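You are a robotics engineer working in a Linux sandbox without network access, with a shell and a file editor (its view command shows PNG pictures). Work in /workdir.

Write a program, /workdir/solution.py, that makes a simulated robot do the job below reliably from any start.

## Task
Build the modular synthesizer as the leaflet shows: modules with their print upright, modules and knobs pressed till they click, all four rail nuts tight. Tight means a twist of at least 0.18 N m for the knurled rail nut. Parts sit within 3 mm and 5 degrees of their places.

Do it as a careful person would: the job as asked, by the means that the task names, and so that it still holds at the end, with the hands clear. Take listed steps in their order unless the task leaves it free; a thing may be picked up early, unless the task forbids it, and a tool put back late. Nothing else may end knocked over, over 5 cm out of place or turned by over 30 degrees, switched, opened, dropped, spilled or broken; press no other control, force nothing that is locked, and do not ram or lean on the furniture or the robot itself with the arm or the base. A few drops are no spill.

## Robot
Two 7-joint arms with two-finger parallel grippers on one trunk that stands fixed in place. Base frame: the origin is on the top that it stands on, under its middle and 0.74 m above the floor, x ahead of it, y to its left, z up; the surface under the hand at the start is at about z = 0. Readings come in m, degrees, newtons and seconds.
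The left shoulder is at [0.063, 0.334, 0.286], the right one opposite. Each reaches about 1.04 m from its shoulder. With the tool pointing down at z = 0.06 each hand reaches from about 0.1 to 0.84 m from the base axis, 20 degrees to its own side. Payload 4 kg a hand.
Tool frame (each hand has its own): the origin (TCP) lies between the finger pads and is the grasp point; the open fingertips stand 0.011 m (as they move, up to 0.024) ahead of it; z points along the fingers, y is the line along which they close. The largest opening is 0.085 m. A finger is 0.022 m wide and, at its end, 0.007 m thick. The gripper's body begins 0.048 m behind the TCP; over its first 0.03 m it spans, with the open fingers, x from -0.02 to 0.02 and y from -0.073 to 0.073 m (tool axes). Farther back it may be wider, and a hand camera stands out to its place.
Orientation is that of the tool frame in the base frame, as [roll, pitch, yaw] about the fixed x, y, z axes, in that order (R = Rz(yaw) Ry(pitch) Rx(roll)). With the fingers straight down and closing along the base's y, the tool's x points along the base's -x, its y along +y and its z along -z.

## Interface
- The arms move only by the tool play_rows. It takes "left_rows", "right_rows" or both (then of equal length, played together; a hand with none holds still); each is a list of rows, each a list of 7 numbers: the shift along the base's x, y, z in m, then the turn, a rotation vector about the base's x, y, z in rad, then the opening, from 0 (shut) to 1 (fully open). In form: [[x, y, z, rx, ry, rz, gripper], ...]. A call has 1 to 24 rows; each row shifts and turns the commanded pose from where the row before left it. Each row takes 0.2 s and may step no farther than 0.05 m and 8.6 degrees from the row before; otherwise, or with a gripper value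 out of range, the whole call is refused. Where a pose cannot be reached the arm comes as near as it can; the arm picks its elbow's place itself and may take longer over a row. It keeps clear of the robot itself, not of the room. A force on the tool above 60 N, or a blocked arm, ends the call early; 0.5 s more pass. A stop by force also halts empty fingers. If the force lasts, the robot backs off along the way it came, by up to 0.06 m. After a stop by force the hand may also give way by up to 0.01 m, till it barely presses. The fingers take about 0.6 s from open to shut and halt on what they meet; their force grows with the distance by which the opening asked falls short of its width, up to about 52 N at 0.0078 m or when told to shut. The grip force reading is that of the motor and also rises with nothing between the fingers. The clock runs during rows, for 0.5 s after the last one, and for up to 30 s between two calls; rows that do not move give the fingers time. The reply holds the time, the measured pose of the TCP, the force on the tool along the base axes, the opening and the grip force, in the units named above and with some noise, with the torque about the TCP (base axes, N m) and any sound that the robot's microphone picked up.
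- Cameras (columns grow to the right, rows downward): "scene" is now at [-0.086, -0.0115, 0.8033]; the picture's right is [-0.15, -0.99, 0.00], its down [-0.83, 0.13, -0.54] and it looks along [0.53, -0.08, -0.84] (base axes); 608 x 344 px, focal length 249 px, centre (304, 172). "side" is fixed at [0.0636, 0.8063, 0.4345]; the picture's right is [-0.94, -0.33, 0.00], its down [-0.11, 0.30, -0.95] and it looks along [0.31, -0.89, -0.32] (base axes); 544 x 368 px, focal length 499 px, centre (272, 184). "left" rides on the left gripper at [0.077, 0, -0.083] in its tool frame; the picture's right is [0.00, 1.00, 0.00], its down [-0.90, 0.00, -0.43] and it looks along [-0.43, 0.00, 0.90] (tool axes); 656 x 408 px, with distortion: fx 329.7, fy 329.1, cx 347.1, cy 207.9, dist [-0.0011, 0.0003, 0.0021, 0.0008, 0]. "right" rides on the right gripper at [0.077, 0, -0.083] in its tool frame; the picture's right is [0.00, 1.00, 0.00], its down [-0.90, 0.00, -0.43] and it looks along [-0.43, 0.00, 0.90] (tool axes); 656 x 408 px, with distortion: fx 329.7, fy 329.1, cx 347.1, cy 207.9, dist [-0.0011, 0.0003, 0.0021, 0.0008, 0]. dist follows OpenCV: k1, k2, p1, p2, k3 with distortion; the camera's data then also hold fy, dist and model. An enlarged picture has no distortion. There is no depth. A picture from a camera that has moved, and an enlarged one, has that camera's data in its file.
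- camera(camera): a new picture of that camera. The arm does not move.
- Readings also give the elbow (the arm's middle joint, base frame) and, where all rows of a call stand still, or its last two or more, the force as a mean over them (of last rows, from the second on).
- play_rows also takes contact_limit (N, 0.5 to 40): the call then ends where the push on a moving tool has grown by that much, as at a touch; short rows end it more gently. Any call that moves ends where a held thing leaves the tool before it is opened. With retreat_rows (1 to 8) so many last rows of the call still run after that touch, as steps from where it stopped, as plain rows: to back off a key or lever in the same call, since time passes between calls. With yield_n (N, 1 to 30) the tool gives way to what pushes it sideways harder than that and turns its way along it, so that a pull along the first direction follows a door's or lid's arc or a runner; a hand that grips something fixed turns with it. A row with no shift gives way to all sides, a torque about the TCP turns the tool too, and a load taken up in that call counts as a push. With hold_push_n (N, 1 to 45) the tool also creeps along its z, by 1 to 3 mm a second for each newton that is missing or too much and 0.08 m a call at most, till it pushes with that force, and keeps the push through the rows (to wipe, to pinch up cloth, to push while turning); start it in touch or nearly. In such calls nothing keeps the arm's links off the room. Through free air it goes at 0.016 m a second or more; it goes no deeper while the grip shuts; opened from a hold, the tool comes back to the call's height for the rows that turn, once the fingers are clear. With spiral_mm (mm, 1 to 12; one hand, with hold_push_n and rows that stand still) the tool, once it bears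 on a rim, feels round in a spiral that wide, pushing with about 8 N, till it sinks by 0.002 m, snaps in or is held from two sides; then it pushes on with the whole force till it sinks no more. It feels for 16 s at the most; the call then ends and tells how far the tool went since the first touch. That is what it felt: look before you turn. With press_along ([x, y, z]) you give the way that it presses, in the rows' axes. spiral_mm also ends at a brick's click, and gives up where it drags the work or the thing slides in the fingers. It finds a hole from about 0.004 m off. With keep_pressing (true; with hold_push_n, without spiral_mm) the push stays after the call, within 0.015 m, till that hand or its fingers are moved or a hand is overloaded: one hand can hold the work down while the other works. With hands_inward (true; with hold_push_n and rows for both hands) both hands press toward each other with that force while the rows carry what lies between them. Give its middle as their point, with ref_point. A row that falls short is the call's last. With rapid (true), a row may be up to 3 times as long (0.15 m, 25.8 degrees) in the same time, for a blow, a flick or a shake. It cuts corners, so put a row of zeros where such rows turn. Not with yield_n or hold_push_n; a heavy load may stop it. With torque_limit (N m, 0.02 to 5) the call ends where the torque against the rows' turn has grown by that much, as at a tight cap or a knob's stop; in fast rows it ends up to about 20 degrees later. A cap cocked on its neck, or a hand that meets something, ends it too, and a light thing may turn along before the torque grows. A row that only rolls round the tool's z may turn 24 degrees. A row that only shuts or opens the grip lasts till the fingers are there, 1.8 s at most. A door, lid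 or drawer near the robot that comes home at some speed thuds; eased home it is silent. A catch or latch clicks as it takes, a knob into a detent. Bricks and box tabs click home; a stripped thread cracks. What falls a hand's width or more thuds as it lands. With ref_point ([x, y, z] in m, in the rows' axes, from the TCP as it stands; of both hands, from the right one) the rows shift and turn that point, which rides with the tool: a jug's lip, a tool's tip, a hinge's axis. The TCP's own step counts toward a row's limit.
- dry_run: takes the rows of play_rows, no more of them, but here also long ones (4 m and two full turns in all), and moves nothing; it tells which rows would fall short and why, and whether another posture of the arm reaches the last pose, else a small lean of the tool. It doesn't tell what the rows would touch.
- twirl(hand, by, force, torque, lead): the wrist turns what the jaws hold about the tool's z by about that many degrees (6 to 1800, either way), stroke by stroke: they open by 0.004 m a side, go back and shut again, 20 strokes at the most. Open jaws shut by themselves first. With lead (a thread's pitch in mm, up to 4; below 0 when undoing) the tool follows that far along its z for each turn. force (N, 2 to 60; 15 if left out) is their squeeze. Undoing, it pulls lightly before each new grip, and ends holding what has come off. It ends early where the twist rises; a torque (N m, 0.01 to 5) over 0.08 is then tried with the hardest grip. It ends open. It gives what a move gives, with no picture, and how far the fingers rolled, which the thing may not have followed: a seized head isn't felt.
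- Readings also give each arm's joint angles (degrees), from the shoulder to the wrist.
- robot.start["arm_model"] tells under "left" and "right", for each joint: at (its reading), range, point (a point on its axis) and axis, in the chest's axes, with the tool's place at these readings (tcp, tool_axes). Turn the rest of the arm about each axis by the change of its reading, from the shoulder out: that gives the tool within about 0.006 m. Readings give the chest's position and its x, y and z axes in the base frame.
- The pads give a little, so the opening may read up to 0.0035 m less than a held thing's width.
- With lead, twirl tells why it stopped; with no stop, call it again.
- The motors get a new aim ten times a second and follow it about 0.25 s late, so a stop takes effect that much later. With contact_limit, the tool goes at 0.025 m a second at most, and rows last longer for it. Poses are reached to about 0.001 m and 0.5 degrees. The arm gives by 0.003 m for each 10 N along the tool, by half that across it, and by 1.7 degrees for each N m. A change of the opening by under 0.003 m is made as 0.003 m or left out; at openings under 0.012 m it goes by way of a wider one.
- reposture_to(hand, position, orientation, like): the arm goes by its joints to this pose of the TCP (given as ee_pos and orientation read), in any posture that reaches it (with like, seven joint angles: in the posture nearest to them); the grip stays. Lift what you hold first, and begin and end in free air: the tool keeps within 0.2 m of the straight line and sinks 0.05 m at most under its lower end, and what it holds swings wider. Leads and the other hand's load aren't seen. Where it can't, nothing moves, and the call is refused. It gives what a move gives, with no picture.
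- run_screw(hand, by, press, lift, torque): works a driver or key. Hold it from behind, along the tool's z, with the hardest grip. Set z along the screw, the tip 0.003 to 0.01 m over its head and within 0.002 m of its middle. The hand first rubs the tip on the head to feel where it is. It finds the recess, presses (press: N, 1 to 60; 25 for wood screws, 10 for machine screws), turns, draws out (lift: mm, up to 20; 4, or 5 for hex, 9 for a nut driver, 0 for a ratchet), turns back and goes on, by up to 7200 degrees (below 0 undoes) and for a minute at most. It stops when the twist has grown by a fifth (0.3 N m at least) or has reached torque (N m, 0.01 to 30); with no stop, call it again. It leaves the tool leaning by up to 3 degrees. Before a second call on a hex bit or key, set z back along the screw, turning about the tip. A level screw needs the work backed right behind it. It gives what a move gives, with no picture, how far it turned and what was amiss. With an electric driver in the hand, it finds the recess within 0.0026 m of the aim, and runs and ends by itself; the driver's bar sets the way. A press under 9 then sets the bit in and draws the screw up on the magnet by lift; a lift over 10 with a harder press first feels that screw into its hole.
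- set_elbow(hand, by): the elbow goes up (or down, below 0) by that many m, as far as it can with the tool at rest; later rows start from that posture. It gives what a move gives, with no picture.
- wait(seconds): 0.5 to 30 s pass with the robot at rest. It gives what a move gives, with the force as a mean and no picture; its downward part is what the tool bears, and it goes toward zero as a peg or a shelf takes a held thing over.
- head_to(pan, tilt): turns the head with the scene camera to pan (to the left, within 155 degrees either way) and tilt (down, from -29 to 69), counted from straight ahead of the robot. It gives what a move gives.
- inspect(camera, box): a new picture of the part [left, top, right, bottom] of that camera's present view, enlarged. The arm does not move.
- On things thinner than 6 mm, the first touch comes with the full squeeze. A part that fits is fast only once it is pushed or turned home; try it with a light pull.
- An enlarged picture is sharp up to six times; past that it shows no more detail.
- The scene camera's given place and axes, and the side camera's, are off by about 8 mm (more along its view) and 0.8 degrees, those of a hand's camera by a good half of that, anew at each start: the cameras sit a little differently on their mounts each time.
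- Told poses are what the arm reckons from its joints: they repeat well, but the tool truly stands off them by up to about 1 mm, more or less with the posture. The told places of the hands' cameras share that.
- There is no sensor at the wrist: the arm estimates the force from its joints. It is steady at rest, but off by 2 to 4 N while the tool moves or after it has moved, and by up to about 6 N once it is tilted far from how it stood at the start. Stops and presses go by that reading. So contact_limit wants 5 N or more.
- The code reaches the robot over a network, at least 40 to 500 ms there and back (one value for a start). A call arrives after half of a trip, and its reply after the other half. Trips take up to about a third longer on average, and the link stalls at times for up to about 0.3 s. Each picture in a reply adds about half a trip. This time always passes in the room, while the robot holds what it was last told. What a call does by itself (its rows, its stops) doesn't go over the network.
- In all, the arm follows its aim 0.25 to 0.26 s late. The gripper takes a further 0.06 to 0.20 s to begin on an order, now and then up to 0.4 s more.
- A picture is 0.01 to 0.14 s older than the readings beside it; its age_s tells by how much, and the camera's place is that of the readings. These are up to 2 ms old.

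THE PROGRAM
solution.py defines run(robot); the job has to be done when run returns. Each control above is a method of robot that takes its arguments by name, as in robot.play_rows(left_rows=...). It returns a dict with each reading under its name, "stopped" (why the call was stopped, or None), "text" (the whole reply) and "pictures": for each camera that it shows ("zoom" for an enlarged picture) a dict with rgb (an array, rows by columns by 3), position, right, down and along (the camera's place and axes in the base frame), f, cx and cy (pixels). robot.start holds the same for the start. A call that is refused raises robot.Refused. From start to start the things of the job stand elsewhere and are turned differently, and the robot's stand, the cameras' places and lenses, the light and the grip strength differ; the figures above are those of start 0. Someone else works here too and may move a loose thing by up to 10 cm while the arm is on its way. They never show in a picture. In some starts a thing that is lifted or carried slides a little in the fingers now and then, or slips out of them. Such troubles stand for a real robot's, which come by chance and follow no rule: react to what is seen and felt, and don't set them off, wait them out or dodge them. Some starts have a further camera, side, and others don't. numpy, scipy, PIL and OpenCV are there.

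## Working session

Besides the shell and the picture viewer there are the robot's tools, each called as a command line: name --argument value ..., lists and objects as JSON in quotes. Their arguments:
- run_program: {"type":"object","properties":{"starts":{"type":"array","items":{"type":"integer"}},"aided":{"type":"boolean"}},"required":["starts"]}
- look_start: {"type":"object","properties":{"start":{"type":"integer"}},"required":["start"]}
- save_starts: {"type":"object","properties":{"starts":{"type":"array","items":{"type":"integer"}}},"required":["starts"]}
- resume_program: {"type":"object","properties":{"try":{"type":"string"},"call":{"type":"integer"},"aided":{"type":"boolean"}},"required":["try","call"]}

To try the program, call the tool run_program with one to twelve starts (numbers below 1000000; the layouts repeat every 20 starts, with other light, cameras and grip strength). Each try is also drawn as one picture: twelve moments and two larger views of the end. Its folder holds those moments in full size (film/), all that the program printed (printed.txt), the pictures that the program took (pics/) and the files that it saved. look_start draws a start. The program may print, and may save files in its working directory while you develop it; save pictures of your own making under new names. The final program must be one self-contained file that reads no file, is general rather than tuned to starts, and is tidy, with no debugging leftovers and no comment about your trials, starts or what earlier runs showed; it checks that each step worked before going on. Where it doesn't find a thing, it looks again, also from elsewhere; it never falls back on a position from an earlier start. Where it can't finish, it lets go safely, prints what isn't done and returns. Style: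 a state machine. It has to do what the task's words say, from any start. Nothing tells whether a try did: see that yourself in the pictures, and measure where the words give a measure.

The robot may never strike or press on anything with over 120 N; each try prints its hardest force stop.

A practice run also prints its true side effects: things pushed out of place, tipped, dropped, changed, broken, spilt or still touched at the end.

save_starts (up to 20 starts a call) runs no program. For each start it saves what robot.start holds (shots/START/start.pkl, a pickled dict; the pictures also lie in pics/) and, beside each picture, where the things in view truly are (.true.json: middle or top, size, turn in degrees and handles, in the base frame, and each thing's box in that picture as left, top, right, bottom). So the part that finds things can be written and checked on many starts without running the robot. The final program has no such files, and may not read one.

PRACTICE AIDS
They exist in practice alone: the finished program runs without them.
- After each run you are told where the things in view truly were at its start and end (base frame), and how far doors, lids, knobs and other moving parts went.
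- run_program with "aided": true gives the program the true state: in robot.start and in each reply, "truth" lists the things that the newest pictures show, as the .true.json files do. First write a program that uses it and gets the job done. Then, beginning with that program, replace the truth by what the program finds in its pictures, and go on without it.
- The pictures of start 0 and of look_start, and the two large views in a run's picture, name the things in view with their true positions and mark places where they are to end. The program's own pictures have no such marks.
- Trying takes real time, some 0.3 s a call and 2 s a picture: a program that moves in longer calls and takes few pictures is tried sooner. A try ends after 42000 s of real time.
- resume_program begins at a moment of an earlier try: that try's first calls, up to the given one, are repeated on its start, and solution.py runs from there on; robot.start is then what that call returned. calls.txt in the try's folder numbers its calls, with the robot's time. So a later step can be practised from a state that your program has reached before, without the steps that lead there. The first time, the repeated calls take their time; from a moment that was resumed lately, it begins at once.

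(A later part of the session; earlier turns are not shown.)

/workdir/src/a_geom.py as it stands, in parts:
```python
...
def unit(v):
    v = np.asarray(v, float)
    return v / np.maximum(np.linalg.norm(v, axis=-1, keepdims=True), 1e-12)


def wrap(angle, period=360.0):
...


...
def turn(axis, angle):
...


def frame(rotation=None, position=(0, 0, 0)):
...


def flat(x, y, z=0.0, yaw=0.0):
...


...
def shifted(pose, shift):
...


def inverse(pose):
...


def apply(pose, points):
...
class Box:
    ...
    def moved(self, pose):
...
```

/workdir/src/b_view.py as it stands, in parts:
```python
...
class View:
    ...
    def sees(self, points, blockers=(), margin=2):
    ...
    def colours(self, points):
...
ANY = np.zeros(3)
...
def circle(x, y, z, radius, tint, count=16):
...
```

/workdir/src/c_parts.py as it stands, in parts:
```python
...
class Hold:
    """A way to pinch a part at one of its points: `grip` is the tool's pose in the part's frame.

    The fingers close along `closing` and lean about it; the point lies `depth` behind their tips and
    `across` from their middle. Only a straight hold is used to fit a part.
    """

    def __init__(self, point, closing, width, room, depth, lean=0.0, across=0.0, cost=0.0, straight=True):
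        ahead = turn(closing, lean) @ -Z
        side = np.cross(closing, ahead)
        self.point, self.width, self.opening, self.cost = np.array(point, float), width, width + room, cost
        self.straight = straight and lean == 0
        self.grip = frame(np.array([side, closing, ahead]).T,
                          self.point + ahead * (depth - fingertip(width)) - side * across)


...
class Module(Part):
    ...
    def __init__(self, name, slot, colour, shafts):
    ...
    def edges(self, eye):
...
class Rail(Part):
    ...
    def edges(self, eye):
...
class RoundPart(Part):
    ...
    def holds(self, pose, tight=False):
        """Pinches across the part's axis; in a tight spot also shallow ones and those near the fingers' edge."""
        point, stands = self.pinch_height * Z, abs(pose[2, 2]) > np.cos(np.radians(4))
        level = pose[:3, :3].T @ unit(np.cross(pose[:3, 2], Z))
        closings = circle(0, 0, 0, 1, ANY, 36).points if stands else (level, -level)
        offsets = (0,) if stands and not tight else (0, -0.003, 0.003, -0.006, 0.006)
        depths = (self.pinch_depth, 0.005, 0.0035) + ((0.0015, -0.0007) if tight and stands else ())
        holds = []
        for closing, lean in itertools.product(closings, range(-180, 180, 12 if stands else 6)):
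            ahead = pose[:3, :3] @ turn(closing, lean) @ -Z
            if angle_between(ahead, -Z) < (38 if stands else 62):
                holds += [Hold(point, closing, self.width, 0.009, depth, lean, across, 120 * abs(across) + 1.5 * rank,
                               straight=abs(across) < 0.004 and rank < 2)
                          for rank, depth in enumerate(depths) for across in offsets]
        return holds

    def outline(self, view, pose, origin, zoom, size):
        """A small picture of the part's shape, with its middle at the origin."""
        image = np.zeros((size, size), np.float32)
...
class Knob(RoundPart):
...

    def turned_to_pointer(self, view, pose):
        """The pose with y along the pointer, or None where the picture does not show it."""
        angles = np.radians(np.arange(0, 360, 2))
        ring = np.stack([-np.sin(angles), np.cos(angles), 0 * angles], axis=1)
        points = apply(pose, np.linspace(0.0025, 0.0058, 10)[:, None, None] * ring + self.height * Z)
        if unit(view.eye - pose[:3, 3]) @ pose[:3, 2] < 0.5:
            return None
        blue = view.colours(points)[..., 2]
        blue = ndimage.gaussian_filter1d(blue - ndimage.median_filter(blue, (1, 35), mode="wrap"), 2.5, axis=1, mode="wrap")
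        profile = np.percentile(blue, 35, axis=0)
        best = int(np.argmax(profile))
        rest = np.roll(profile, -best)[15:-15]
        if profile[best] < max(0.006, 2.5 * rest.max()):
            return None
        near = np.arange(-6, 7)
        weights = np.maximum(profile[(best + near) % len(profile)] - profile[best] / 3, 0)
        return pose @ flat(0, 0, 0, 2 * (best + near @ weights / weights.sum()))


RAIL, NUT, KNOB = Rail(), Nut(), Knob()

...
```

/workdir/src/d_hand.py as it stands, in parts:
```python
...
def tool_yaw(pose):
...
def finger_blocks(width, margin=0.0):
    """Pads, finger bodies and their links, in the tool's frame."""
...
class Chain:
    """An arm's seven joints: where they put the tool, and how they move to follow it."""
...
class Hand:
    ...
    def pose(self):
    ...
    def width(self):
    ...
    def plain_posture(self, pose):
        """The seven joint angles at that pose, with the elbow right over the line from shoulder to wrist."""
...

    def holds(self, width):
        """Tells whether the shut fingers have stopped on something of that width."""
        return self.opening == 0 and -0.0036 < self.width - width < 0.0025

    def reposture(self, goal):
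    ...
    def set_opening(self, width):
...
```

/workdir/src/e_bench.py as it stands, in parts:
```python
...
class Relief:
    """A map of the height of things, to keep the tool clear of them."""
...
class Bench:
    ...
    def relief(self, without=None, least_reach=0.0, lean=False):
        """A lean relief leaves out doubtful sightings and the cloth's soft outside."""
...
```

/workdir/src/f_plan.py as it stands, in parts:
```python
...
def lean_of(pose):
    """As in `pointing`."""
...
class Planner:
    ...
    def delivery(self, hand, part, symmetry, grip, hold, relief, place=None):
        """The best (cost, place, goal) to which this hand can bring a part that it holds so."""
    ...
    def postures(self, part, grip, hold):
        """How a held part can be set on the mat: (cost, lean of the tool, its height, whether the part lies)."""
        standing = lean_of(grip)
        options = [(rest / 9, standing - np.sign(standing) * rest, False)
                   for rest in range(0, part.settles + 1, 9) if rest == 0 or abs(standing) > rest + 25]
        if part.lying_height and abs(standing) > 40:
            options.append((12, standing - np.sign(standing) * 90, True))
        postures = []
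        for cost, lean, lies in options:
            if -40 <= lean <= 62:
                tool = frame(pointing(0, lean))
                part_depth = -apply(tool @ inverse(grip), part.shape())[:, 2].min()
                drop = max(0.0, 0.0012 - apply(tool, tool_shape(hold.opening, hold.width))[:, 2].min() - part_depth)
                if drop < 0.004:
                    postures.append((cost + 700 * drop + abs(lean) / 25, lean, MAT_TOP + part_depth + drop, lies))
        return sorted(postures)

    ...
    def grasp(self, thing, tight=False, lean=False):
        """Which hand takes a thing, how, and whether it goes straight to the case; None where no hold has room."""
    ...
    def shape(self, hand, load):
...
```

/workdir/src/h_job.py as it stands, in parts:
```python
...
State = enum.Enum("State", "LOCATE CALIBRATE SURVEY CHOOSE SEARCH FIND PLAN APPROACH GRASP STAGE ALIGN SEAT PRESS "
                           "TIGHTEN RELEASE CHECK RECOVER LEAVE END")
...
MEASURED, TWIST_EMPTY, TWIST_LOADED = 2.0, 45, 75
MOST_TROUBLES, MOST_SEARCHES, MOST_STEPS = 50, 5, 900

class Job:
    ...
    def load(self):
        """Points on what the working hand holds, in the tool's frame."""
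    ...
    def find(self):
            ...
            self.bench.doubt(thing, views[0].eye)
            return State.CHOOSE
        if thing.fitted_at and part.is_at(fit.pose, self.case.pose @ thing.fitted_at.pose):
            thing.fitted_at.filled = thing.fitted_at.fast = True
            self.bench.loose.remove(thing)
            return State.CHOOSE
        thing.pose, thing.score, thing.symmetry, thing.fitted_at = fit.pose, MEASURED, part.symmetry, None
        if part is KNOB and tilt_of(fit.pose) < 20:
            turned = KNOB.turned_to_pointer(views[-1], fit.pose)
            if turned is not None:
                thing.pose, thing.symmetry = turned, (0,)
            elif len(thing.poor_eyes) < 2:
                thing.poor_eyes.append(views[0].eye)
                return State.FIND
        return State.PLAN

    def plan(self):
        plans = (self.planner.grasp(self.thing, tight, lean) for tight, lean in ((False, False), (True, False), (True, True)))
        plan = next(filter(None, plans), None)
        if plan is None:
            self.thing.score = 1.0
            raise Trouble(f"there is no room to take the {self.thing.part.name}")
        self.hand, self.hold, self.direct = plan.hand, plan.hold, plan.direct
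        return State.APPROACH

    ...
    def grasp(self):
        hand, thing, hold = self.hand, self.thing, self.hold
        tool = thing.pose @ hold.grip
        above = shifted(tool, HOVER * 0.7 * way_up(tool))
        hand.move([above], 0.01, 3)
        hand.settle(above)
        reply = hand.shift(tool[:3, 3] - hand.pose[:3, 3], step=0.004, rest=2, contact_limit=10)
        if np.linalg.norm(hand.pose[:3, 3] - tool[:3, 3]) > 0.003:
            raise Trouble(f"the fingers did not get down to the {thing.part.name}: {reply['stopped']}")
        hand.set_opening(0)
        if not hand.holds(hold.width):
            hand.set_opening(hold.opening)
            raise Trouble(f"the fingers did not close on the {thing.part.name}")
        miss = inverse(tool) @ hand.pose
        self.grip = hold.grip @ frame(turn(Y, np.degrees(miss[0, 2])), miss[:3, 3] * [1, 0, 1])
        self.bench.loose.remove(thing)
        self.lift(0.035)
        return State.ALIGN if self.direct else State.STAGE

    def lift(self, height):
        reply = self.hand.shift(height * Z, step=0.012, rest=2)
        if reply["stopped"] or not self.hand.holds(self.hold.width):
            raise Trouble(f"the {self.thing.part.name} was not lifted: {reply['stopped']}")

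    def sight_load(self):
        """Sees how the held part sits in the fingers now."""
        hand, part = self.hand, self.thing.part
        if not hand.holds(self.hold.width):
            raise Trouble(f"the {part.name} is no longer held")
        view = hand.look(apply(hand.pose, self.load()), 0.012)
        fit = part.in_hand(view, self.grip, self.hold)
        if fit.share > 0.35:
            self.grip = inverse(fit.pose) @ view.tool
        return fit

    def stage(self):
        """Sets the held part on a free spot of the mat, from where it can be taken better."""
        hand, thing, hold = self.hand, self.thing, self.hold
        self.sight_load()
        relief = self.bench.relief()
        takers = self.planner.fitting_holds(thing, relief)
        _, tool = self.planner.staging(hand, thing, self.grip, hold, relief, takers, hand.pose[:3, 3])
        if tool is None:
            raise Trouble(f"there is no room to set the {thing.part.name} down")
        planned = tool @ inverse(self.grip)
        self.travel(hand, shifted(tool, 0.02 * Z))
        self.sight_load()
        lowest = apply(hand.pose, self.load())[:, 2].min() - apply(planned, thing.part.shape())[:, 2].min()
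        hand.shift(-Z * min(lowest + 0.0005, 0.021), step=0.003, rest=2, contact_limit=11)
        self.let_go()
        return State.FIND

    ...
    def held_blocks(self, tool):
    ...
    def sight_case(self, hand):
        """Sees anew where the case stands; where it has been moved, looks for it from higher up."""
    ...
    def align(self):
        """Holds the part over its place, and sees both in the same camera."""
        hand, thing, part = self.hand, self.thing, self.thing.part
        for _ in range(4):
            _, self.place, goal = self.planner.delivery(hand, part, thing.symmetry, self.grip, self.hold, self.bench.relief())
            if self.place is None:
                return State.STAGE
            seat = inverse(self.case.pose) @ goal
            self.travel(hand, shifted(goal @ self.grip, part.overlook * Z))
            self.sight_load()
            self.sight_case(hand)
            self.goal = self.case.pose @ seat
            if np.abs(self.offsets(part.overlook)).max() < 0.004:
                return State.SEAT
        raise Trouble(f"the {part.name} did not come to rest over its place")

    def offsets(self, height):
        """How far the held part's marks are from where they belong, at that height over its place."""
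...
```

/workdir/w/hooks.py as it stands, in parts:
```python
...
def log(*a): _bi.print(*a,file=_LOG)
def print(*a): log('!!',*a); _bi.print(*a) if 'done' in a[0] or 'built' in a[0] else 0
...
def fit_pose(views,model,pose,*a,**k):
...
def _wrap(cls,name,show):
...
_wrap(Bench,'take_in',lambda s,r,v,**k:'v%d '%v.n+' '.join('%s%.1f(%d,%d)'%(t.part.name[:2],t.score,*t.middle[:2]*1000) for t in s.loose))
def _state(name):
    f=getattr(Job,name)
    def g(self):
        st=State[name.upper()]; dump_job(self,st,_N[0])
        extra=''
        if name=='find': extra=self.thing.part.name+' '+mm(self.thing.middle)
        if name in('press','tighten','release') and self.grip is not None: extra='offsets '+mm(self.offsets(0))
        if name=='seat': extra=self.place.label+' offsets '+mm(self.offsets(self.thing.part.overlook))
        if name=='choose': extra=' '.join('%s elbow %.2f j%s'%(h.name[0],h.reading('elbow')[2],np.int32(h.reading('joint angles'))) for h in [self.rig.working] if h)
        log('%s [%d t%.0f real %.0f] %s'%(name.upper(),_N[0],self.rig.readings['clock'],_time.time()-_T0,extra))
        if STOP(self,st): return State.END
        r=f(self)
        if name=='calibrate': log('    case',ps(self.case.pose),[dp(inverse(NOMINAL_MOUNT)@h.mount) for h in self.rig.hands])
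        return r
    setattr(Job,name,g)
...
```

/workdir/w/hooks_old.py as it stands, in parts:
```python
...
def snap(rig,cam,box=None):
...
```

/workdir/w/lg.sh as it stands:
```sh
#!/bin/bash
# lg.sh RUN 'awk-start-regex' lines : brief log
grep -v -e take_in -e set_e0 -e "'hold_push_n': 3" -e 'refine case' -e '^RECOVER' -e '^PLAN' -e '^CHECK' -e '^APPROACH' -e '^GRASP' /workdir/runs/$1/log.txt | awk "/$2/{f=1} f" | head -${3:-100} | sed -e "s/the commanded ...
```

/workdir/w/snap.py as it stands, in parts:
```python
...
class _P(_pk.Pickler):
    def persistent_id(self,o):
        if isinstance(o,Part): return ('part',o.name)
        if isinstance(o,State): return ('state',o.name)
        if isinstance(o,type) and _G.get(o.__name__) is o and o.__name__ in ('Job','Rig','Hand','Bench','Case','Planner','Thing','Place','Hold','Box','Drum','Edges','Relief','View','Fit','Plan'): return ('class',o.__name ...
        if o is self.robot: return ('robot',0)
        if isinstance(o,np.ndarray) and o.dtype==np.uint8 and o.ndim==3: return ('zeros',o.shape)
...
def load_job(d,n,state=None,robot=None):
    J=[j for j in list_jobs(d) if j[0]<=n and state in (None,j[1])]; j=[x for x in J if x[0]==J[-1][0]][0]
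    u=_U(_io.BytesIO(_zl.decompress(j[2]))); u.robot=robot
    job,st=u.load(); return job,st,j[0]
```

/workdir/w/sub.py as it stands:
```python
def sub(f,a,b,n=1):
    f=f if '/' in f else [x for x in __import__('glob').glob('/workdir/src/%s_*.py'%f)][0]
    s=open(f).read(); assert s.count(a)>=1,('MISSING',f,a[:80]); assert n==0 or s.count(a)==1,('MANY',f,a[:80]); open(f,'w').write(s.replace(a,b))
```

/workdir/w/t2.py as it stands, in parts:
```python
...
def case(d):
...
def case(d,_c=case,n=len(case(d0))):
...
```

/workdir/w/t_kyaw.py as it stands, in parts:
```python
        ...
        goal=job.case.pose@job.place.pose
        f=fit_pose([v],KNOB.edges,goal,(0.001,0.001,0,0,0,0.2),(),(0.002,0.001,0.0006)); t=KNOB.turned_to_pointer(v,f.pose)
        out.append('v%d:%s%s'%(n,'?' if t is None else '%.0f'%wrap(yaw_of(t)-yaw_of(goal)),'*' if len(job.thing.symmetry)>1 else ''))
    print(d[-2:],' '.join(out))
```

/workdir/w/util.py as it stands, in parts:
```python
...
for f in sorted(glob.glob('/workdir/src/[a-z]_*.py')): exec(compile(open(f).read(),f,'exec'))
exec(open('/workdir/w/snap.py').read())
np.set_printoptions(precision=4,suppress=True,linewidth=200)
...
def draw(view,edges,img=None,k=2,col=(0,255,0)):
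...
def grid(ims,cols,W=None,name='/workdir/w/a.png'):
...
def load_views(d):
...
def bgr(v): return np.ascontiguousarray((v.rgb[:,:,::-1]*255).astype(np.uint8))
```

```bash
cd /workdir/w && cat > e.py <<'E'
exec(open('sub.py').read())
s=open('../src/c_parts.py').read()
a=s.index('    def turned_to_pointer('); b=s.index('RAIL, NUT, KNOB = ')
s=s[:a]+'''    def pointer(self, view, pose):
        """By how much the pointer stands off the pose's y, or None where the picture does not show it.

        It is a strip that is bluer than the cap on both its sides, or else lighter or darker.
        """
        ring = circle(0, 0, 0, 1, ANY, 180)
        lines = np.linspace(0.0022, 0.006, 16)[:, None, None] * ring.along + self.height * Z
        if unit(view.eye - pose[:3, 3]) @ pose[:3, 2] < 0.5 or not view.sees(apply(pose, lines[-1])).all():
            return None
        left, middle, right = (np.log(np.mean([view.colours(apply(pose, lines + (aside + k * 0.0002) * ring.outward))
                                               for k in (-1, 0, 1)], axis=(0, 1)) + 0.02) for aside in (-0.0012, 0, 0.0012))
        profile = sum(np.maximum(np.minimum((middle - left) @ tint, (middle - right) @ tint), 0)
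                      for tint in ((-1, 0, 1), (0, 0, 0.5), (0, 0, -0.5)))
        profile = ndimage.gaussian_filter1d(profile, 1.5, mode="wrap")
        best = int(np.argmax(profile))
        if profile[best] < max(0.012, 2.5 * np.roll(profile, -best)[15:-15].max()):
            return None
        near = np.arange(-8, 9)
        weights = np.maximum(profile[(best + near) % len(profile)] - profile[best] / 3, 0)
        return wrap(2 * (best + near @ weights / weights.sum()))


'''+s[b:]
open('../src/c_parts.py','w').write(s)
sub('c','''    def __init__(self, point, closing, width, room, depth, lean=0.0, across=0.0, cost=0.0, straight=True):
        ahead = turn(closing, lean) @ -Z
''','''    def __init__(self, point, closing, width, room, depth, lean=0.0, across=0.0, cost=0.0, straight=True, down=-Z):
        ahead = turn(closing, lean) @ down
''')
sub('c','''        """Pinches across the part's axis; in a tight spot also shallow ones and those near the fingers' edge."""''','''        """Pinches across the part's axis; in a tight spot also shallow ones and those near the fingers' edge.

        A part that lies may also be taken by its two faces.
        """''')
sub('c','''                          for rank, depth in enumerate(depths) for across in offsets]
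''','''                          for rank, depth in enumerate(depths) for across in offsets]
        if abs(pose[2, 2]) < 0.17:
            holds += [Hold(self.middle, sign * Z, self.height, 0.011, 0.004, lean, cost=4, straight=False,
                           down=unit(-pose[2, :3] * [1, 1, 0])) for sign in (1, -1) for lean in range(-60, 61, 10)]
''')
sub('f','''        if part.lying_height and abs(standing) > 40:
''','''        if abs(grip[2, 1]) > 0.7:
            options = [(12, lean, True) for lean in (0, 20)]
        elif part.lying_height and abs(standing) > 40:
''')
sub('h','''            turned = KNOB.turned_to_pointer(views[-1], fit.pose)
            if turned is not None:
                thing.pose, thing.symmetry = turned, (0,)
''','''            angle = KNOB.pointer(views[-1], fit.pose)
            if angle is not None:
                thing.pose, thing.symmetry = fit.pose @ flat(0, 0, 0, angle), (0,)
''')
sub('h','''        hand.set_opening(0)
''','''        hand.set_opening(hold.width - 0.001)
        hand.set_opening(0)
''')
sub('h','''        """Sees how the held part sits in the fingers now."""
        hand, part = self.hand, self.thing.part
''','''        """Sees how the held part sits in the fingers now; tells whether it shows there."""
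        hand, part = self.hand, self.thing.part
''')
sub('h','''        if fit.share > 0.35:
            self.grip = inverse(fit.pose) @ view.tool
        return fit
''','''        if fit.share < 0.3:
            return False
        self.grip = inverse(fit.pose) @ view.tool
        angle = KNOB.pointer(view, fit.pose) if part is KNOB and self.thing.stagings < MOST_STAGINGS else None
        if angle is not None and (abs(angle) > 3.5 or len(self.thing.symmetry) > 1):
            self.grip, self.thing.symmetry = flat(0, 0, 0, -angle) @ self.grip, (0,)
        return True
''')
sub('h','''            self.sight_load()
            self.sight_case(hand)
            self.goal = self.case.pose @ seat
            if np.abs(self.offsets(part.overlook)).max() < 0.004:
                return State.SEAT
''','''            if not self.sight_load() and thing.stagings < MOST_STAGINGS:
                return State.STAGE
            self.sight_case(hand)
            self.goal = self.case.pose @ seat
            askew = wrap(tool_yaw(self.goal @ self.grip) - tool_yaw(hand.pose))
            if np.abs(self.offsets(part.overlook)).max() < 0.004 and abs(askew) < 4:
                return State.SEAT
''')
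sub('h','MOST_TROUBLES, MOST_SEARCHES, MOST_STEPS = 50, 5, 900','MOST_TROUBLES, MOST_SEARCHES, MOST_STAGINGS, MOST_STEPS = 50, 5, 5, 900')
sub('/workdir/w/snap.py','''    job,st=u.load(); return''','''    job,st=u.load()
    for h in job.rig.hands:
        if not hasattr(h,'chain'):
            s=_pk.load(open('/workdir/shots/%d/start.pkl'%(int(d.split('start')[-1])%20),'rb')); h.chain=Chain(s['arm_model'][h.name],frame(np.array(s["chest axes"],float).T,s["chest position"]))
    return''')
sub('/workdir/w/snap.py',"'Fit','Plan')","'Fit','Plan','Chain')")
sub('/workdir/w/hooks.py',"def _state(name):","_wrap(Knob,'pointer',lambda s,r,v,p:'v%d %s'%(v.n,r and round(r)))\ndef _state(name):")
E
python e.py && cd .. && cat > w/t_kh3.py <<'E'
exec(open('w/t_kh2.py').read().split("if __name__")[0])
out=[]
for i,o in enumerate(K):
    cp=fit_pose([o['ck']],KNOB.edges,o['goal'],(0.001,0.001,0,0,0,0.2),(),(0.002,0.001,0.0006)).pose
    o['v'].blockers=[b.moved(o['v'].tool) for b in finger_blocks(o['v'].meta['width'],.0015)]
    r=[KNOB.pointer(v,q) for v,q in ((o['hv'],o['hpose']),(o['v'],o['pose']),(o['ck'],cp))]
    out.append('%d:'%i+'/'.join('?' if a is None else '%.0f'%a for a in r))
print('  '.join(out))
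E
python w/t_kh3.py; sed -e 's/t=KNOB.turned_to_pointer(v,f.pose)/t=KNOB.pointer(v,f.pose)/' -e 's/wrap(yaw_of(t)-yaw_of(goal))/t/' -i w/t_kyaw.py; grep -n -B3 -A3 'no way there' runs/017_start50/log.txt | head -20 | cut -c1-200
```

```text
0:1/3/?  1:1/1/?  2:-0/1/-0  3:-1/-15/-16  4:-0/-14/?  5:2/2/2  6:0/0/1  7:-0/1/-0  8:-2/-12/-17  9:1/27/26  10:0/1/0  11:?/14/?  12:-0/1/-0  13:-0/-0/-0  14:?/-1/-1  15:1/0/-0  16:-0/-10/-15  17:-1/-2/-1  18:-0/-0/1  19:0/0/1  20:1/0/1  21:1/2/2  22:-1/-1/0  23:-0/-2/-1  24:-0/1/0  25:-1/?/0  26:-0/1/0  27:-0/-0/-0  28:1/2/1  29:-0/-1/-1  30:-0/0/0  31:1/-1/0  32:1/1/1  33:2/3/3  34:-0/?/-0  35:1/1/1  36:1/2/1  37:0/1/1  38:0/1/1  39:0/-0/-0  40:-1/-2/-2  41:-1/-34/-34  42:-0/-0/-1  43:0/0/0  44:-1/?/0  45:-1/?/0  46:-1/?/0  47:-1/1/0  48:-0/-22/-22  49:-0/-0/-1  50:-1/-2/-1  51:0/25/24  52:-1/-2/?  53:-1/-1/?  54:0/0/?  55:1/2/?  56:1/1/1  57:?/-1/-0  58:0/0/?  59:1/1/1  60:-1/-0/-0  61:-0/-0/-1  62:0/-1/0  63:1/-2/-0  64:-0/1/-0  65:-0/?/-0  66:1/0/0  67:-1/-1/?  68:-0/-0/?  69:1/1/?  70:1/-0/?  71:-0/0/?  72:-0/-0/?  73:0/34/?  74:-0/-1/?
618-   [942] dry: right hand would fall short: row 4 (row 4: the arm would meet the robot's body; short by 0.264 m and 0.0 degrees; no clear posture reaches the last pose from here; it doe
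619-   [943] dry: right hand would fall short: row 4 (row 4: the arm would meet the robot's body; short by 0.264 m and 0.0 degrees; no clear posture reaches the last pose from here; it doe
620-   [944] dry: right hand would fall short: row 4 (row 4: the arm would meet the robot's body; short by 0.264 m and 0.0 degrees; no clear posture reaches the last pose from here; it doe
621:!! approach: the right hand has no way there
622-RECOVER [944 t2333 real 5441] 
623-    take_in v948 kn2.0(186,-372) kn0.4(349,246) 
624-CHOOSE [948 t2359 real 5447] r elbow 0.70 j[  41    5    1  124    4   59 -161]
--
633-   [957] dry: right hand would fall short: row 4 (row 4: the arm would meet the robot's body; short by 0.272 m and 0.0 degrees; no clear posture reaches the last pose from here; it doe
634-   [958] dry: right hand would fall short: row 4 (row 4: the arm would meet the robot's body; short by 0.272 m and 0.0 degrees; no clear posture reaches the last pose from here; it doe
635-   [959] dry: right hand would fall short: row 4 (row 4: the arm would meet the robot's body; short by 0.272 m and 0.0 degrees; no clear posture reaches the last pose from here; it doe
636:!! approach: the right hand has no way there
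637-RECOVER [959 t2368 real 5482] 
638-    take_in v963 kn2.0(186,-373) kn0.4(252,-30) 
639-CHOOSE [963 t2383 real 5488] r elbow 0.70 j[  50    4   11  125    3   59 -161]
--
648-   [972] dry: right hand would fall short: row 4 (row 4: the arm would meet the robot's body; short by 0.264 m and 0.0 degrees; no clear posture reaches the last pose from here; it doe
649-   [973] dry: right hand would fall short: row 4 (row 4: the arm would meet the robot's body; short by 0.264 m and 0.0 degrees; no clear posture reaches the last pose from here; it doe
650-   [974] dry: right hand would fall short: row 4 (row 4: the arm would meet the robot's body; short by 0.264 m and 0.0 degrees; no clear posture reaches the last pose from here; it doe
651:!! approach: the right hand has no way there
```

```bash
cd /workdir/w && cat > e.py <<'E'
exec(open('sub.py').read())
sub('h','''            _, self.place, goal = self.planner.delivery(hand, part, thing.symmetry, self.grip, self.hold, self.bench.relief())
''','''            symmetry = thing.symmetry
            _, self.place, goal = self.planner.delivery(hand, part, symmetry, self.grip, self.hold, self.bench.relief())
''')
sub('h','''< 0.004 and abs(askew) < 4:''','''< 0.004 and abs(askew) < 4 and thing.symmetry == symmetry:''')
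E
python e.py && cd .. && cat > w/t.py <<'E'
exec(open('w/util.py').read())
import time
job,st,n=load_job('runs/017_start50',944,'PLAN'); print(n,job.thing.middle,job.thing.pose[:3,2],len(job.thing.tried))
for tried in (0,1,2):
    job.thing.tried=(job.thing.tried or [(p.hand,job.thing.pose@p.hold.grip)])[:1]*tried
    t=time.time(); p=job.planner.grasp(job.thing); T=job.thing.pose@p.hold.grip
    print(p.hand.name,p.cost,p.direct,p.hold.width,lean_of(T),tool_yaw(T),np.int32(p.hand.plain_posture(T)),time.time()-t)
V=load_views('runs/017_start50'); grid([bgr(V[948]),bgr([v for k,v in V.items() if k<n and v.tag=='find'][-2])],2,650)
E
python w/t.py
```

```text
940 [ 0.1865 -0.3729  0.0108] [ 0.0284 -0.9996 -0.0046] 0Traceback (most recent call last):
  File "/workdir/w/t.py", line 5, in <module>
    job.thing.tried=(job.thing.tried or [(p.hand,job.thing.pose@p.hold.grip)])[:1]*tried
                                          ^
NameError: name 'p' is not defined. Did you mean: 'np'?
```

View /workdir/w/a.png

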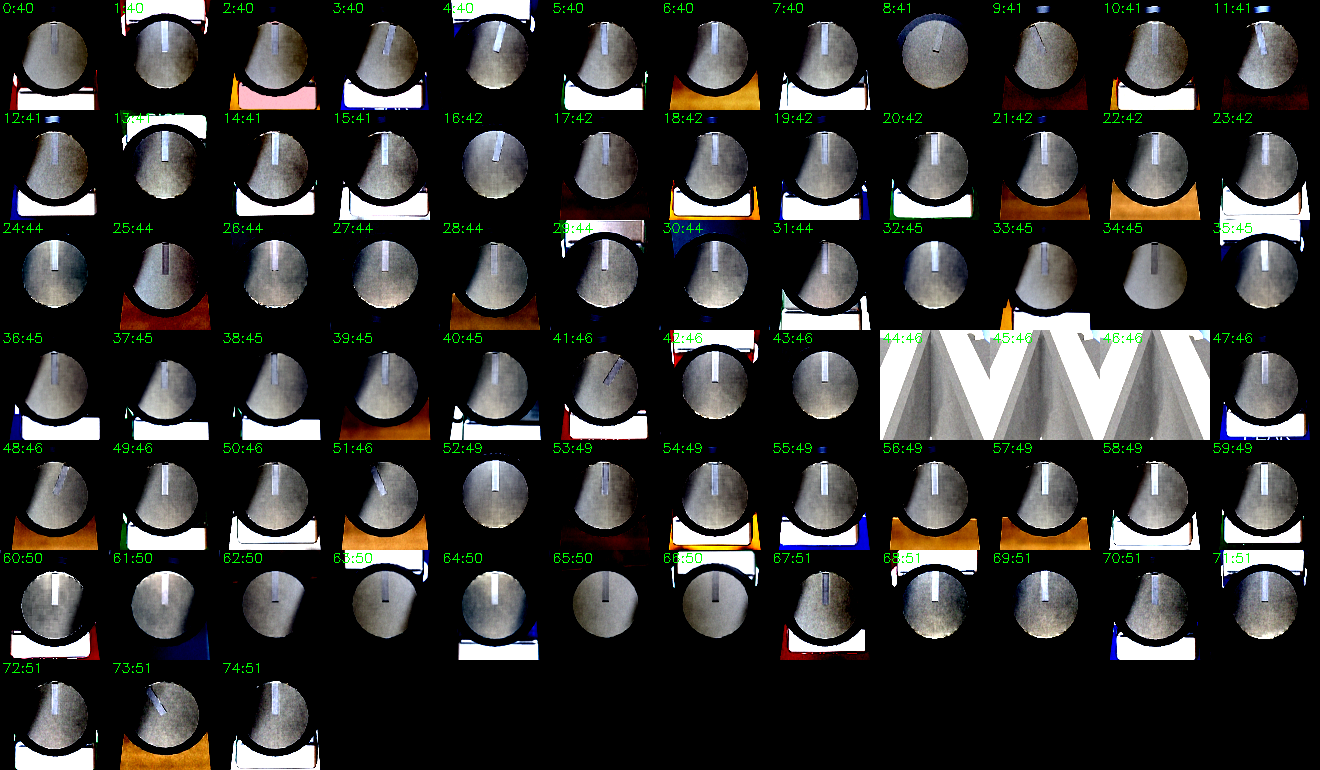

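```bash
cd /workdir && cat > w/t.py <<'E'
exec(open('w/util.py').read())
import time
job,st,n=load_job('runs/017_start50',944,'PLAN'); print(n,job.thing.middle,job.thing.pose[:3,2],len(job.thing.tried))
for tight,lean in ((0,0),(1,0),(1,1)):
  job.thing.tried=[]
  for tried in (0,1,2):
    t=time.time(); p=job.planner.grasp(job.thing,tight,lean)
    if p is None: print(tight,lean,None); break
    T=job.thing.pose@p.hold.grip
    print(tight,lean,p.hand.name,round(p.cost,1),p.direct,p.hold.width,round(lean_of(T)),round(tool_yaw(T)),np.int32(p.hand.plain_posture(T)),round(time.time()-t,1))
    job.thing.tried.append((p.hand,T))
V=load_views('runs/017_start50'); r=job.bench.relief().maps[0]; c=np.int32((job.thing.middle[:2]-Relief.CORNER)/.002)
im=cv2.applyColorMap(np.uint8(np.clip(r[c[0]-90:c[0]+90,c[1]-120:c[1]+120][::-1,::-1]/.12,0,1)*255),cv2.COLORMAP_JET)
grid([bgr(V[948]),cv2.resize(im,None,fx=3,fy=3,interpolation=0)],2,560)
E
python w/t.py
```

```text
940 [ 0.1865 -0.3729  0.0108] [ 0.0284 -0.9996 -0.0046] 0
0 0 None
1 0 None
1 1 None
```

View /workdir/w/a.png

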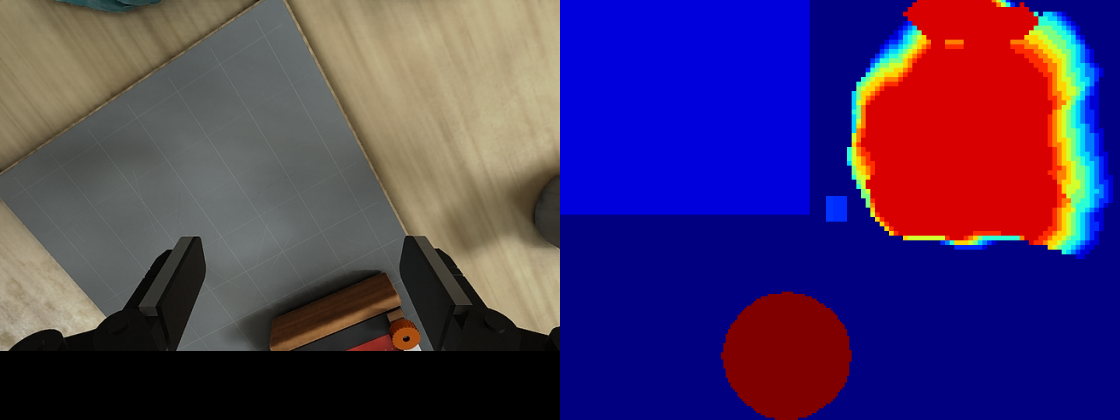

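```bash
cd /workdir && cat > w/t.py <<'E'
exec(open('w/util.py').read())
job,st,n=load_job('runs/017_start50',944,'PLAN')
V=load_views('runs/017_start50'); F=[v for k,v in V.items() if k<=n and v.tag=='find'][-3:]
S=[v for v in V.values() if v.tag=='look_down' and v.sees(job.thing.middle)][:1]
grid([bgr(v) for v in F+S],2,600); print([(v.n,v.meta['hand'],v.eye) for v in F+S])
E
python w/t.py; ls shots/10/pics
```

```text
[(936, 'right', array([ 0.2225, -0.3195,  0.2293])), (937, 'right', array([ 0.2226, -0.3195,  0.2294])), (940, 'right', array([ 0.221 , -0.2496,  0.229 ])), (73, 'right', array([ 0.2012, -0.2069,  0.3691]))]
000_left.json
000_left.png
000_left.true.json
000_right.json
000_right.png
000_right.true.json
000_scene.json
000_scene.png
000_scene.true.json
000_side.json
000_side.png
000_side.true.json
```

View /workdir/w/a.png

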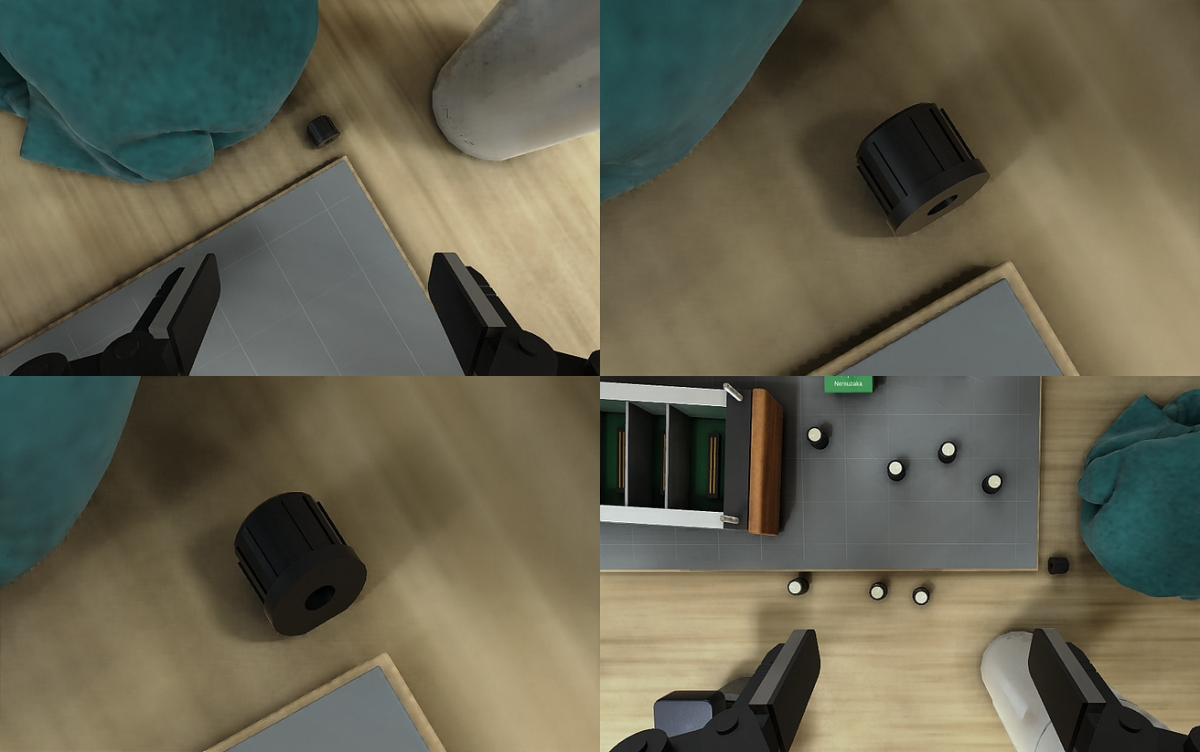

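```bash
cd /workdir/w && cat > e.py <<'E'
exec(open('sub.py').read())
sub('c','''    `across` from their middle. Only a straight hold is used to fit a part.
''','''    `across` from their middle. Only a straight hold is used to fit a part. A rough hold is given the way
    down; it pays no heed to the part's faces, so the part may swivel, and it is only carried off.
''')
sub('c','''straight=True, down=-Z):
        ahead = turn(closing, lean) @ down
''','''straight=True, down=None):
        self.rough, self.lean = down is not None, lean
        ahead = turn(closing, lean) @ (down if self.rough else -Z)
''')
sub('c','''        self.straight = straight and lean == 0
''','''        self.straight = straight and lean == 0 and not self.rough
''')
sub('c','''        """Pinches across the part's axis; in a tight spot also shallow ones and those near the fingers' edge.

        A part that lies may also be taken by its two faces.
        """''','''        """Pinches across the part's axis; in a tight spot also shallow and rough ones, and near the fingers' edge."""''')
sub('c','''        if abs(pose[2, 2]) < 0.17:
            holds += [Hold(self.middle, sign * Z, self.height, 0.011, 0.004, lean, cost=4, straight=False,
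                           down=unit(-pose[2, :3] * [1, 1, 0])) for sign in (1, -1) for lean in range(-60, 61, 10)]
''','''        for closing in circle(0, 0, 0, 1, ANY, 24).points @ pose[:3, :3] if tight and not stands else ():
            extent = (self.shape() - self.middle) @ closing
            point = self.middle + closing * (extent.min() + extent.max()) / 2
            holds += [Hold(point, closing, np.ptp(extent), 0.008, 0.005, lean, across, 5 + 120 * abs(across), down=-pose[2, :3])
                      for lean in range(-36, 61, 12) for across in (0, -0.004, 0.004)]
''')
sub('f','''        if abs(grip[2, 1]) > 0.7:
            options = [(12, lean, True) for lean in (0, 20)]
''','''        if hold.rough:
            options = [(12, hold.lean, True)]
''')
sub('d','''    def holds(self, width):
        """Tells whether the shut fingers have stopped on something of that width."""
        return self.opening == 0 and -0.0036 < self.width - width < 0.0025
''','''    def holds(self, hold):
        """Tells whether the shut fingers have stopped on something as wide as they should."""
        return self.opening == 0 and -0.0036 - 0.01 * hold.rough < self.width - hold.width < 0.0025
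''')
sub('h','holds(hold.width)','holds(hold)',0)
sub('h','holds(self.hold.width)','holds(self.hold)',0)
sub('h','''        plans = (self.planner.grasp(self.thing, tight, lean) for tight, lean in ((False, False), (True, False), (True, True)))
        plan = next(filter(None, plans), None)
''','''        modes = ((False, False), (True, False), (True, True))[min(len(self.thing.tried) // 2, 2):]
        plan = next(filter(None, (self.planner.grasp(self.thing, tight, lean) for tight, lean in modes)), None)
''')
sub('/workdir/w/snap.py','''    return job,st,j[0]''','''    if job.hold is not None and not hasattr(job.hold,'rough'): job.hold.rough=False
    return job,st,j[0]''')
E
python e.py && cd .. && cat > w/t.py <<'E'
exec(open('w/util.py').read())
import time
job,st,n=load_job('runs/017_start50',944,'PLAN'); print(n,job.thing.middle,job.thing.pose[:3,2],len(job.thing.tried))
for tight,lean in ((0,0),(1,0),(1,1)):
  job.thing.tried=[]
  for tried in (0,1,2):
    t=time.time(); p=job.planner.grasp(job.thing,tight,lean)
    if p is None: print(tight,lean,None); break
    T=job.thing.pose@p.hold.grip
    print(tight,lean,p.hand.name,round(p.cost,1),p.direct,p.hold.rough,round(p.hold.width,4),round(lean_of(T)),round(tool_yaw(T)),np.int32(p.hand.plain_posture(T)),round(time.time()-t,1))
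    job.thing.tried.append((p.hand,T))
E
python w/t.py; w/lg.sh 017_start41 'STAGE .4[0-9][0-9]' 34 170
```

```text
940 [ 0.1865 -0.3729  0.0108] [ 0.0284 -0.9996 -0.0046] 0
0 0 None
1 0 None
1 1 right 37.4 False True 0.0252 -36 225 [ 19  43   0 139  26  34  -1] 3.9
1 1 right 41.4 False True 0.0252 -36 225 [ 19  43   0 139  26  34  -1] 4.0
1 1 right 45.4 False True 0.0252 -36 225 [ 19  43   0 139  26  34  -1] 4.0
STAGE [424 t648] 
    in_hand v425 [0.1 -0.1 0.0][ 0.    0.   -0.08] share 0.87 
!! stage: there is no room to set the clamp rail down
ALIGN [426 t654] 
STAGE [426 t654] 
    in_hand v427 [0.0 0.0 0.0][ 0.    0.   -0.03] share 0.92 
!! stage: there is no room to set the clamp rail down
ALIGN [428 t660] 
STAGE [428 t660] 
    in_hand v429 [0.0 0.1 0.0][0.   0.   0.01] share 0.91 
!! stage: there is no room to set the clamp rail down
STAGE [430 t665] 
    in_hand v431 [0.0 0.0 0.0][-0.   -0.    0.03] share 0.88 
!! stage: there is no room to set the clamp rail down
STAGE [432 t671] 
    in_hand v433 [0.0 0.0 0.0][0.   0.   0.02] share 0.86 
!! stage: there is no room to set the clamp rail down
   [434 t679.9] r play_24 {lim: 14} p[514.9 -62.6 136.2] o[-179.9, 0.3, 91.9] F[0.1, 0.4, 0.7] w0.0148  
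   [435 t685.3] r play_24 {lim: 14} p[515.0 -62.9 40.6] o[-179.9, 0.3, 91.9] F[1.0, -0.3, 0.8] w0.0148  
   [436 t686.4] r play_2 {lim: 14} p[515.5 -62.8 37.3] o[180.0, 0.4, 91.9] F[1.6, -0.3, 4.4] w0.0148  
CHOOSE [438 t689] r elbow 0.59 j[28 42 -3 86  3 51 59]
FIND [438 t689] clamp rail [406.0 -68.1 68.5]
    measure v[443] clamp rail [410.5 -94.8 57.5] yaw 89.92 tilt 0.00 share 0.48 
    measure v[443, 446] clamp rail [420.4 -106.3 66.6] yaw 89.98 tilt 0.16 share 0.41 (3.9s)
CHOOSE [446 t698] r elbow 0.71 j[ 78  -1  19 117  14  54 -56]
FIND [446 t698] clamp rail [406.0 -68.1 68.5]
    measure v[451] clamp rail [413.9 -102.7 57.5] yaw 89.97 tilt 0.00 share 0.47 
    measure v[451, 456] clamp rail [410.7 -105.7 66.3] yaw 89.96 tilt 0.24 share 0.47 (3.3s)
CHOOSE [456 t711] r elbow 0.70 j[ 64  11  25  99  -5  69 -27]
FIND [456 t711] clamp rail [518.0 -136.5 22.0]
    measure v[462] clamp rail [517.5 -136.0 11.0] yaw 91.70 tilt 0.00 share 1.00 
    grasp right cost 0.7 direct True lean 0 yaw -88 
    refine v467 moved [-0.3 -0.3 0.0] yaw 0.05 share 1.00 
   [471 t732.4] r play_8 {lim: 10} p[515.6 -62.8 37.4] o[-179.9, 0.0, 91.6] F[-0.3, -0.7, 2.0] w0.0264  
```

```bash
cd /workdir; grep -v -e take_in -e set_e0 runs/017_start51/log.txt | grep -B14 -A14 'did not go into' | cut -c1-190; echo ------;  grep -v -e take_in -e set_e0 runs/017_start45/log.txt | grep -B9 -A9 'did not go into' | cut -c1-190
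```

```text
FIND [85 t134 real 232] oscillator module [524.0 89.1 39.0]
    measure v[90] oscillator module [519.8 86.8 11.0] yaw -96.95 tilt 0.00 share 1.00 
PLAN [90 t164 real 278] 
    grasp right cost 0.2 direct True lean 0 yaw 263 
APPROACH [90 t164 real 278] 
    refine v95 moved [0.1 -0.3 -0.0] yaw 0.07 share 0.74 
GRASP [95 t175 real 289] 
   [101 t185.4] r play_8 {'contact_limit': 10} p[519.8 86.7 67.7] o[-180.0, -0.2, 83.3] F[-0.7, 3.1, -0.8] w0.0221  
ALIGN [103 t189 real 311] 
    in_hand v107 [0.3 0.3 0.0][-0.  0. -0.] share 0.77 
    refine case v108 [353.2 -150.4 10.4] yaw -89.99 tilt 0.01 moved [1.2 -0.8 -0.6] yaw 0.09 share 0.80 doubt 0.57 
SEAT [108 t193 real 322] oscillator module offsets [-0.6 1.7 0.9 -0.6 1.6 0.4]
   [113 t202.3] r play_12 {'contact_limit': 6} p[352.5 -54.0 111.4] o[179.9, -0.3, 89.9] F[0.1, 0.9, -1.9] w0.0082 stopped in row 5 (right hand): TOUCH 
   [114 t204.0] r play_5 {'hold_push_n': 7} p[352.9 -53.4 110.0] o[179.2, -0.3, 89.9] F[-2.7, -0.2, 9.3] w0.0082  
!! seat: the oscillator module did not go into its place
RECOVER [114 t204 real 366] 
ALIGN [115 t206 real 373] 
    in_hand v120 [0.1 0.0 0.0][-0.  0.  0.] share 0.68 
    refine case v121 [349.9 -150.4 10.2] yaw -89.98 tilt 0.01 moved [-3.3 -0.1 -0.2] yaw 0.02 share 0.77 doubt 0.57 
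SEAT [121 t210 real 383] oscillator module offsets [2.8 0.3 0.4 2.8 0.1 0.4]
   [124 t216.3] r play_13 {'contact_limit': 6} p[349.6 -53.7 102.4] o[180.0, -0.2, 90.1] F[-0.2, 3.0, -0.8] w0.0082 stopped in row 8 (right hand): TOUCH 
   [125 t218.0] r play_5 {'hold_push_n': 7} p[349.6 -53.6 101.4] o[179.9, -0.3, 90.1] F[-1.9, 2.7, 5.1] w0.0082  
PRESS [125 t218 real 412] offsets [0.2 0.6 15.7 0.2 0.7 15.8]
   [126 t219.7] r play_5 {'hold_push_n': 15} p[349.6 -53.7 95.6] o[179.8, -0.2, 90.1] F[-2.6, 3.0, 10.5] w0.0082  
   [127 t221.4] r play_5 {'hold_push_n': 25} p[349.7 -53.5 93.9] o[179.7, -0.2, 90.1] F[-4.3, 1.2, 24.4] w0.0082  
   [128 t223.1] r play_5 {'hold_push_n': 35} p[349.9 -53.6 85.8] o[179.8, -0.3, 90.1] F[-5.1, -0.9, 30.3] w0.0082  ['heard: snap']
RELEASE [128 t223 real 425] offsets [0.6 0.6 -0.0 0.6 0.7 0.3]
   [129 t224.7] r play_4 {'hold_push_n': 3} p[349.9 -53.6 86.0] o[179.9, -0.3, 90.1] F[0.1, 5.6, 1.2] w0.0082  
CHECK [130 t227 real 435] 
------
    refine v843 moved [-0.1 -0.3 0.0] yaw -0.00 share 0.94 
GRASP [843 t2056 real 4642] 
   [849 t2065.6] r play_8 {'contact_limit': 10} p[341.0 -550.5 39.9] o[-179.9, -0.2, 38.6] F[-0.3, 1.4, -1.1] w0.0279  
ALIGN [851 t2069 real 4658] 
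    in_hand v854 [2.7 0.0 -3.7][ 0.   -6.75  0.  ] share 0.84 
    refine case v855 [350.4 -149.8 10.9] yaw -89.93 tilt 0.22 moved [0.1 -0.1 0.2] yaw 0.14 share 0.85 doubt 0.14 
SEAT [855 t2073 real 4668] upper knob of the envelope module offsets [1.9 -0.4 3.4]
   [857 t2077.0] r play_7 {'contact_limit': 6} p[382.9 -205.9 90.2] o[179.7, -7.4, 0.1] F[1.8, -0.2, -0.8] w0.0196 stopped in row 5 (right hand): TOUCH 
   [858 t2085.0] r play_5 {'hold_push_n': 7, 'spiral_mm': 4} p[383.9 -205.4 89.0] o[179.7, -6.0, 0.0] F[-1.0, 0.9, 1.5] w0.0196 stopped in row 5 (right hand): it sank and bears again, or is 
!! seat: the knob did not go into its place
RECOVER [858 t2085 real 4704] 
ALIGN [859 t2087 real 4708] 
STAGE [859 t2087 real 4708] 
    in_hand v860 [-2.8 -0.2 3.5][-0.    3.52  0.  ] share 0.91 
    in_hand v863 [-0.0 -0.1 0.0][-0. -0.  0.] share 0.75 
   [864 t2093.6] r play_9 {'contact_limit': 11} p[479.6 -210.5 39.7] o[179.8, -3.6, 0.1] F[0.2, 1.8, 2.7] w0.0196  
FIND [866 t2097 real 4728] knob [480.6 -210.3 19.6]
    measure v[871] knob [481.2 -210.1 11.0] yaw -0.00 tilt 0.00 share 0.90 
PLAN [871 t2100 real 4737] 
```

```bash
cd /workdir && cat > w/t.py <<'E'
exec(open('w/util.py').read())
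d='runs/017_start51'; V=load_views(d); ims=[]
for n,k in ((108,108),(121,121)):
    job,st,_=load_job(d,n,'SEAT'); v=V[k]; e=job.case.edges(apply(inverse(job.case.pose),v.eye)).moved(job.case.pose); e=e[v.sees(e.points,job.held_blocks(v.tool))]
    ims.append(draw(v,e,k=1))
    for x in (-.004,-.002,0,.002): 
        f=fit_pose([v],job.case.edges,shifted(job.case.pose,x*X),(0.003, 0.003, 0.001, 0.15, 0.15, 1),job.held_blocks(v.tool)); print(n,x,f.pose[:3,3],round(f.share,2),round(f.doubt*1000,2))
grid(ims,2)
E
python w/t.py; grep -h 'refine case' runs/017_start*/log.txt | awk '{print $(NF)}' | sort -n | awk '{a[NR]=$1} END{print NR,a[int(NR*.5)],a[int(NR*.9)],a[int(NR*.97)],a[NR]}'; grep -h '  case \[' runs/017_start{51,40,41,42,44}/log.txt | cut -c1-50
```

```text
108 -0.004 [ 0.3492 -0.1504  0.0103] 0.76 3.0
108 -0.002 [ 0.3532 -0.1504  0.0102] 0.78 0.57
108 0 [ 0.3533 -0.1504  0.0102] 0.78 0.56
108 0.002 [ 0.3533 -0.1504  0.0102] 0.78 0.57
121 -0.004 [ 0.3459 -0.1505  0.0101] 0.75 3.0
121 -0.002 [ 0.3497 -0.1505  0.0101] 0.78 0.57
121 0 [ 0.3498 -0.1505  0.0101] 0.77 0.56
121 0.002 [ 0.3523 -0.1504  0.0101] 0.76 0.56
348 0.12 0.18 0.25 3.00
    case [349.6 -150.0 11.0] yaw -89.94 tilt 0.00 
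    case [352.1 -149.6 11.0] yaw -90.09 tilt 0.00 
    case [349.3 -149.8 11.0] yaw -89.95 tilt 0.00 
    case [349.6 -150.7 11.0] yaw -90.08 tilt 0.00 
    case [349.4 -100.0 11.0] yaw -90.04 tilt 0.00 
    case [350.0 -100.1 11.0] yaw -90.08 tilt 0.00 
    case [350.4 -149.9 11.0] yaw -89.97 tilt 0.00 
    case [349.9 -149.8 11.0] yaw -89.94 tilt 0.00 
    case [349.8 -50.5 11.0] yaw -90.03 tilt 0.00 [
    case [350.6 -50.5 11.0] yaw -90.02 tilt 0.00 [
```

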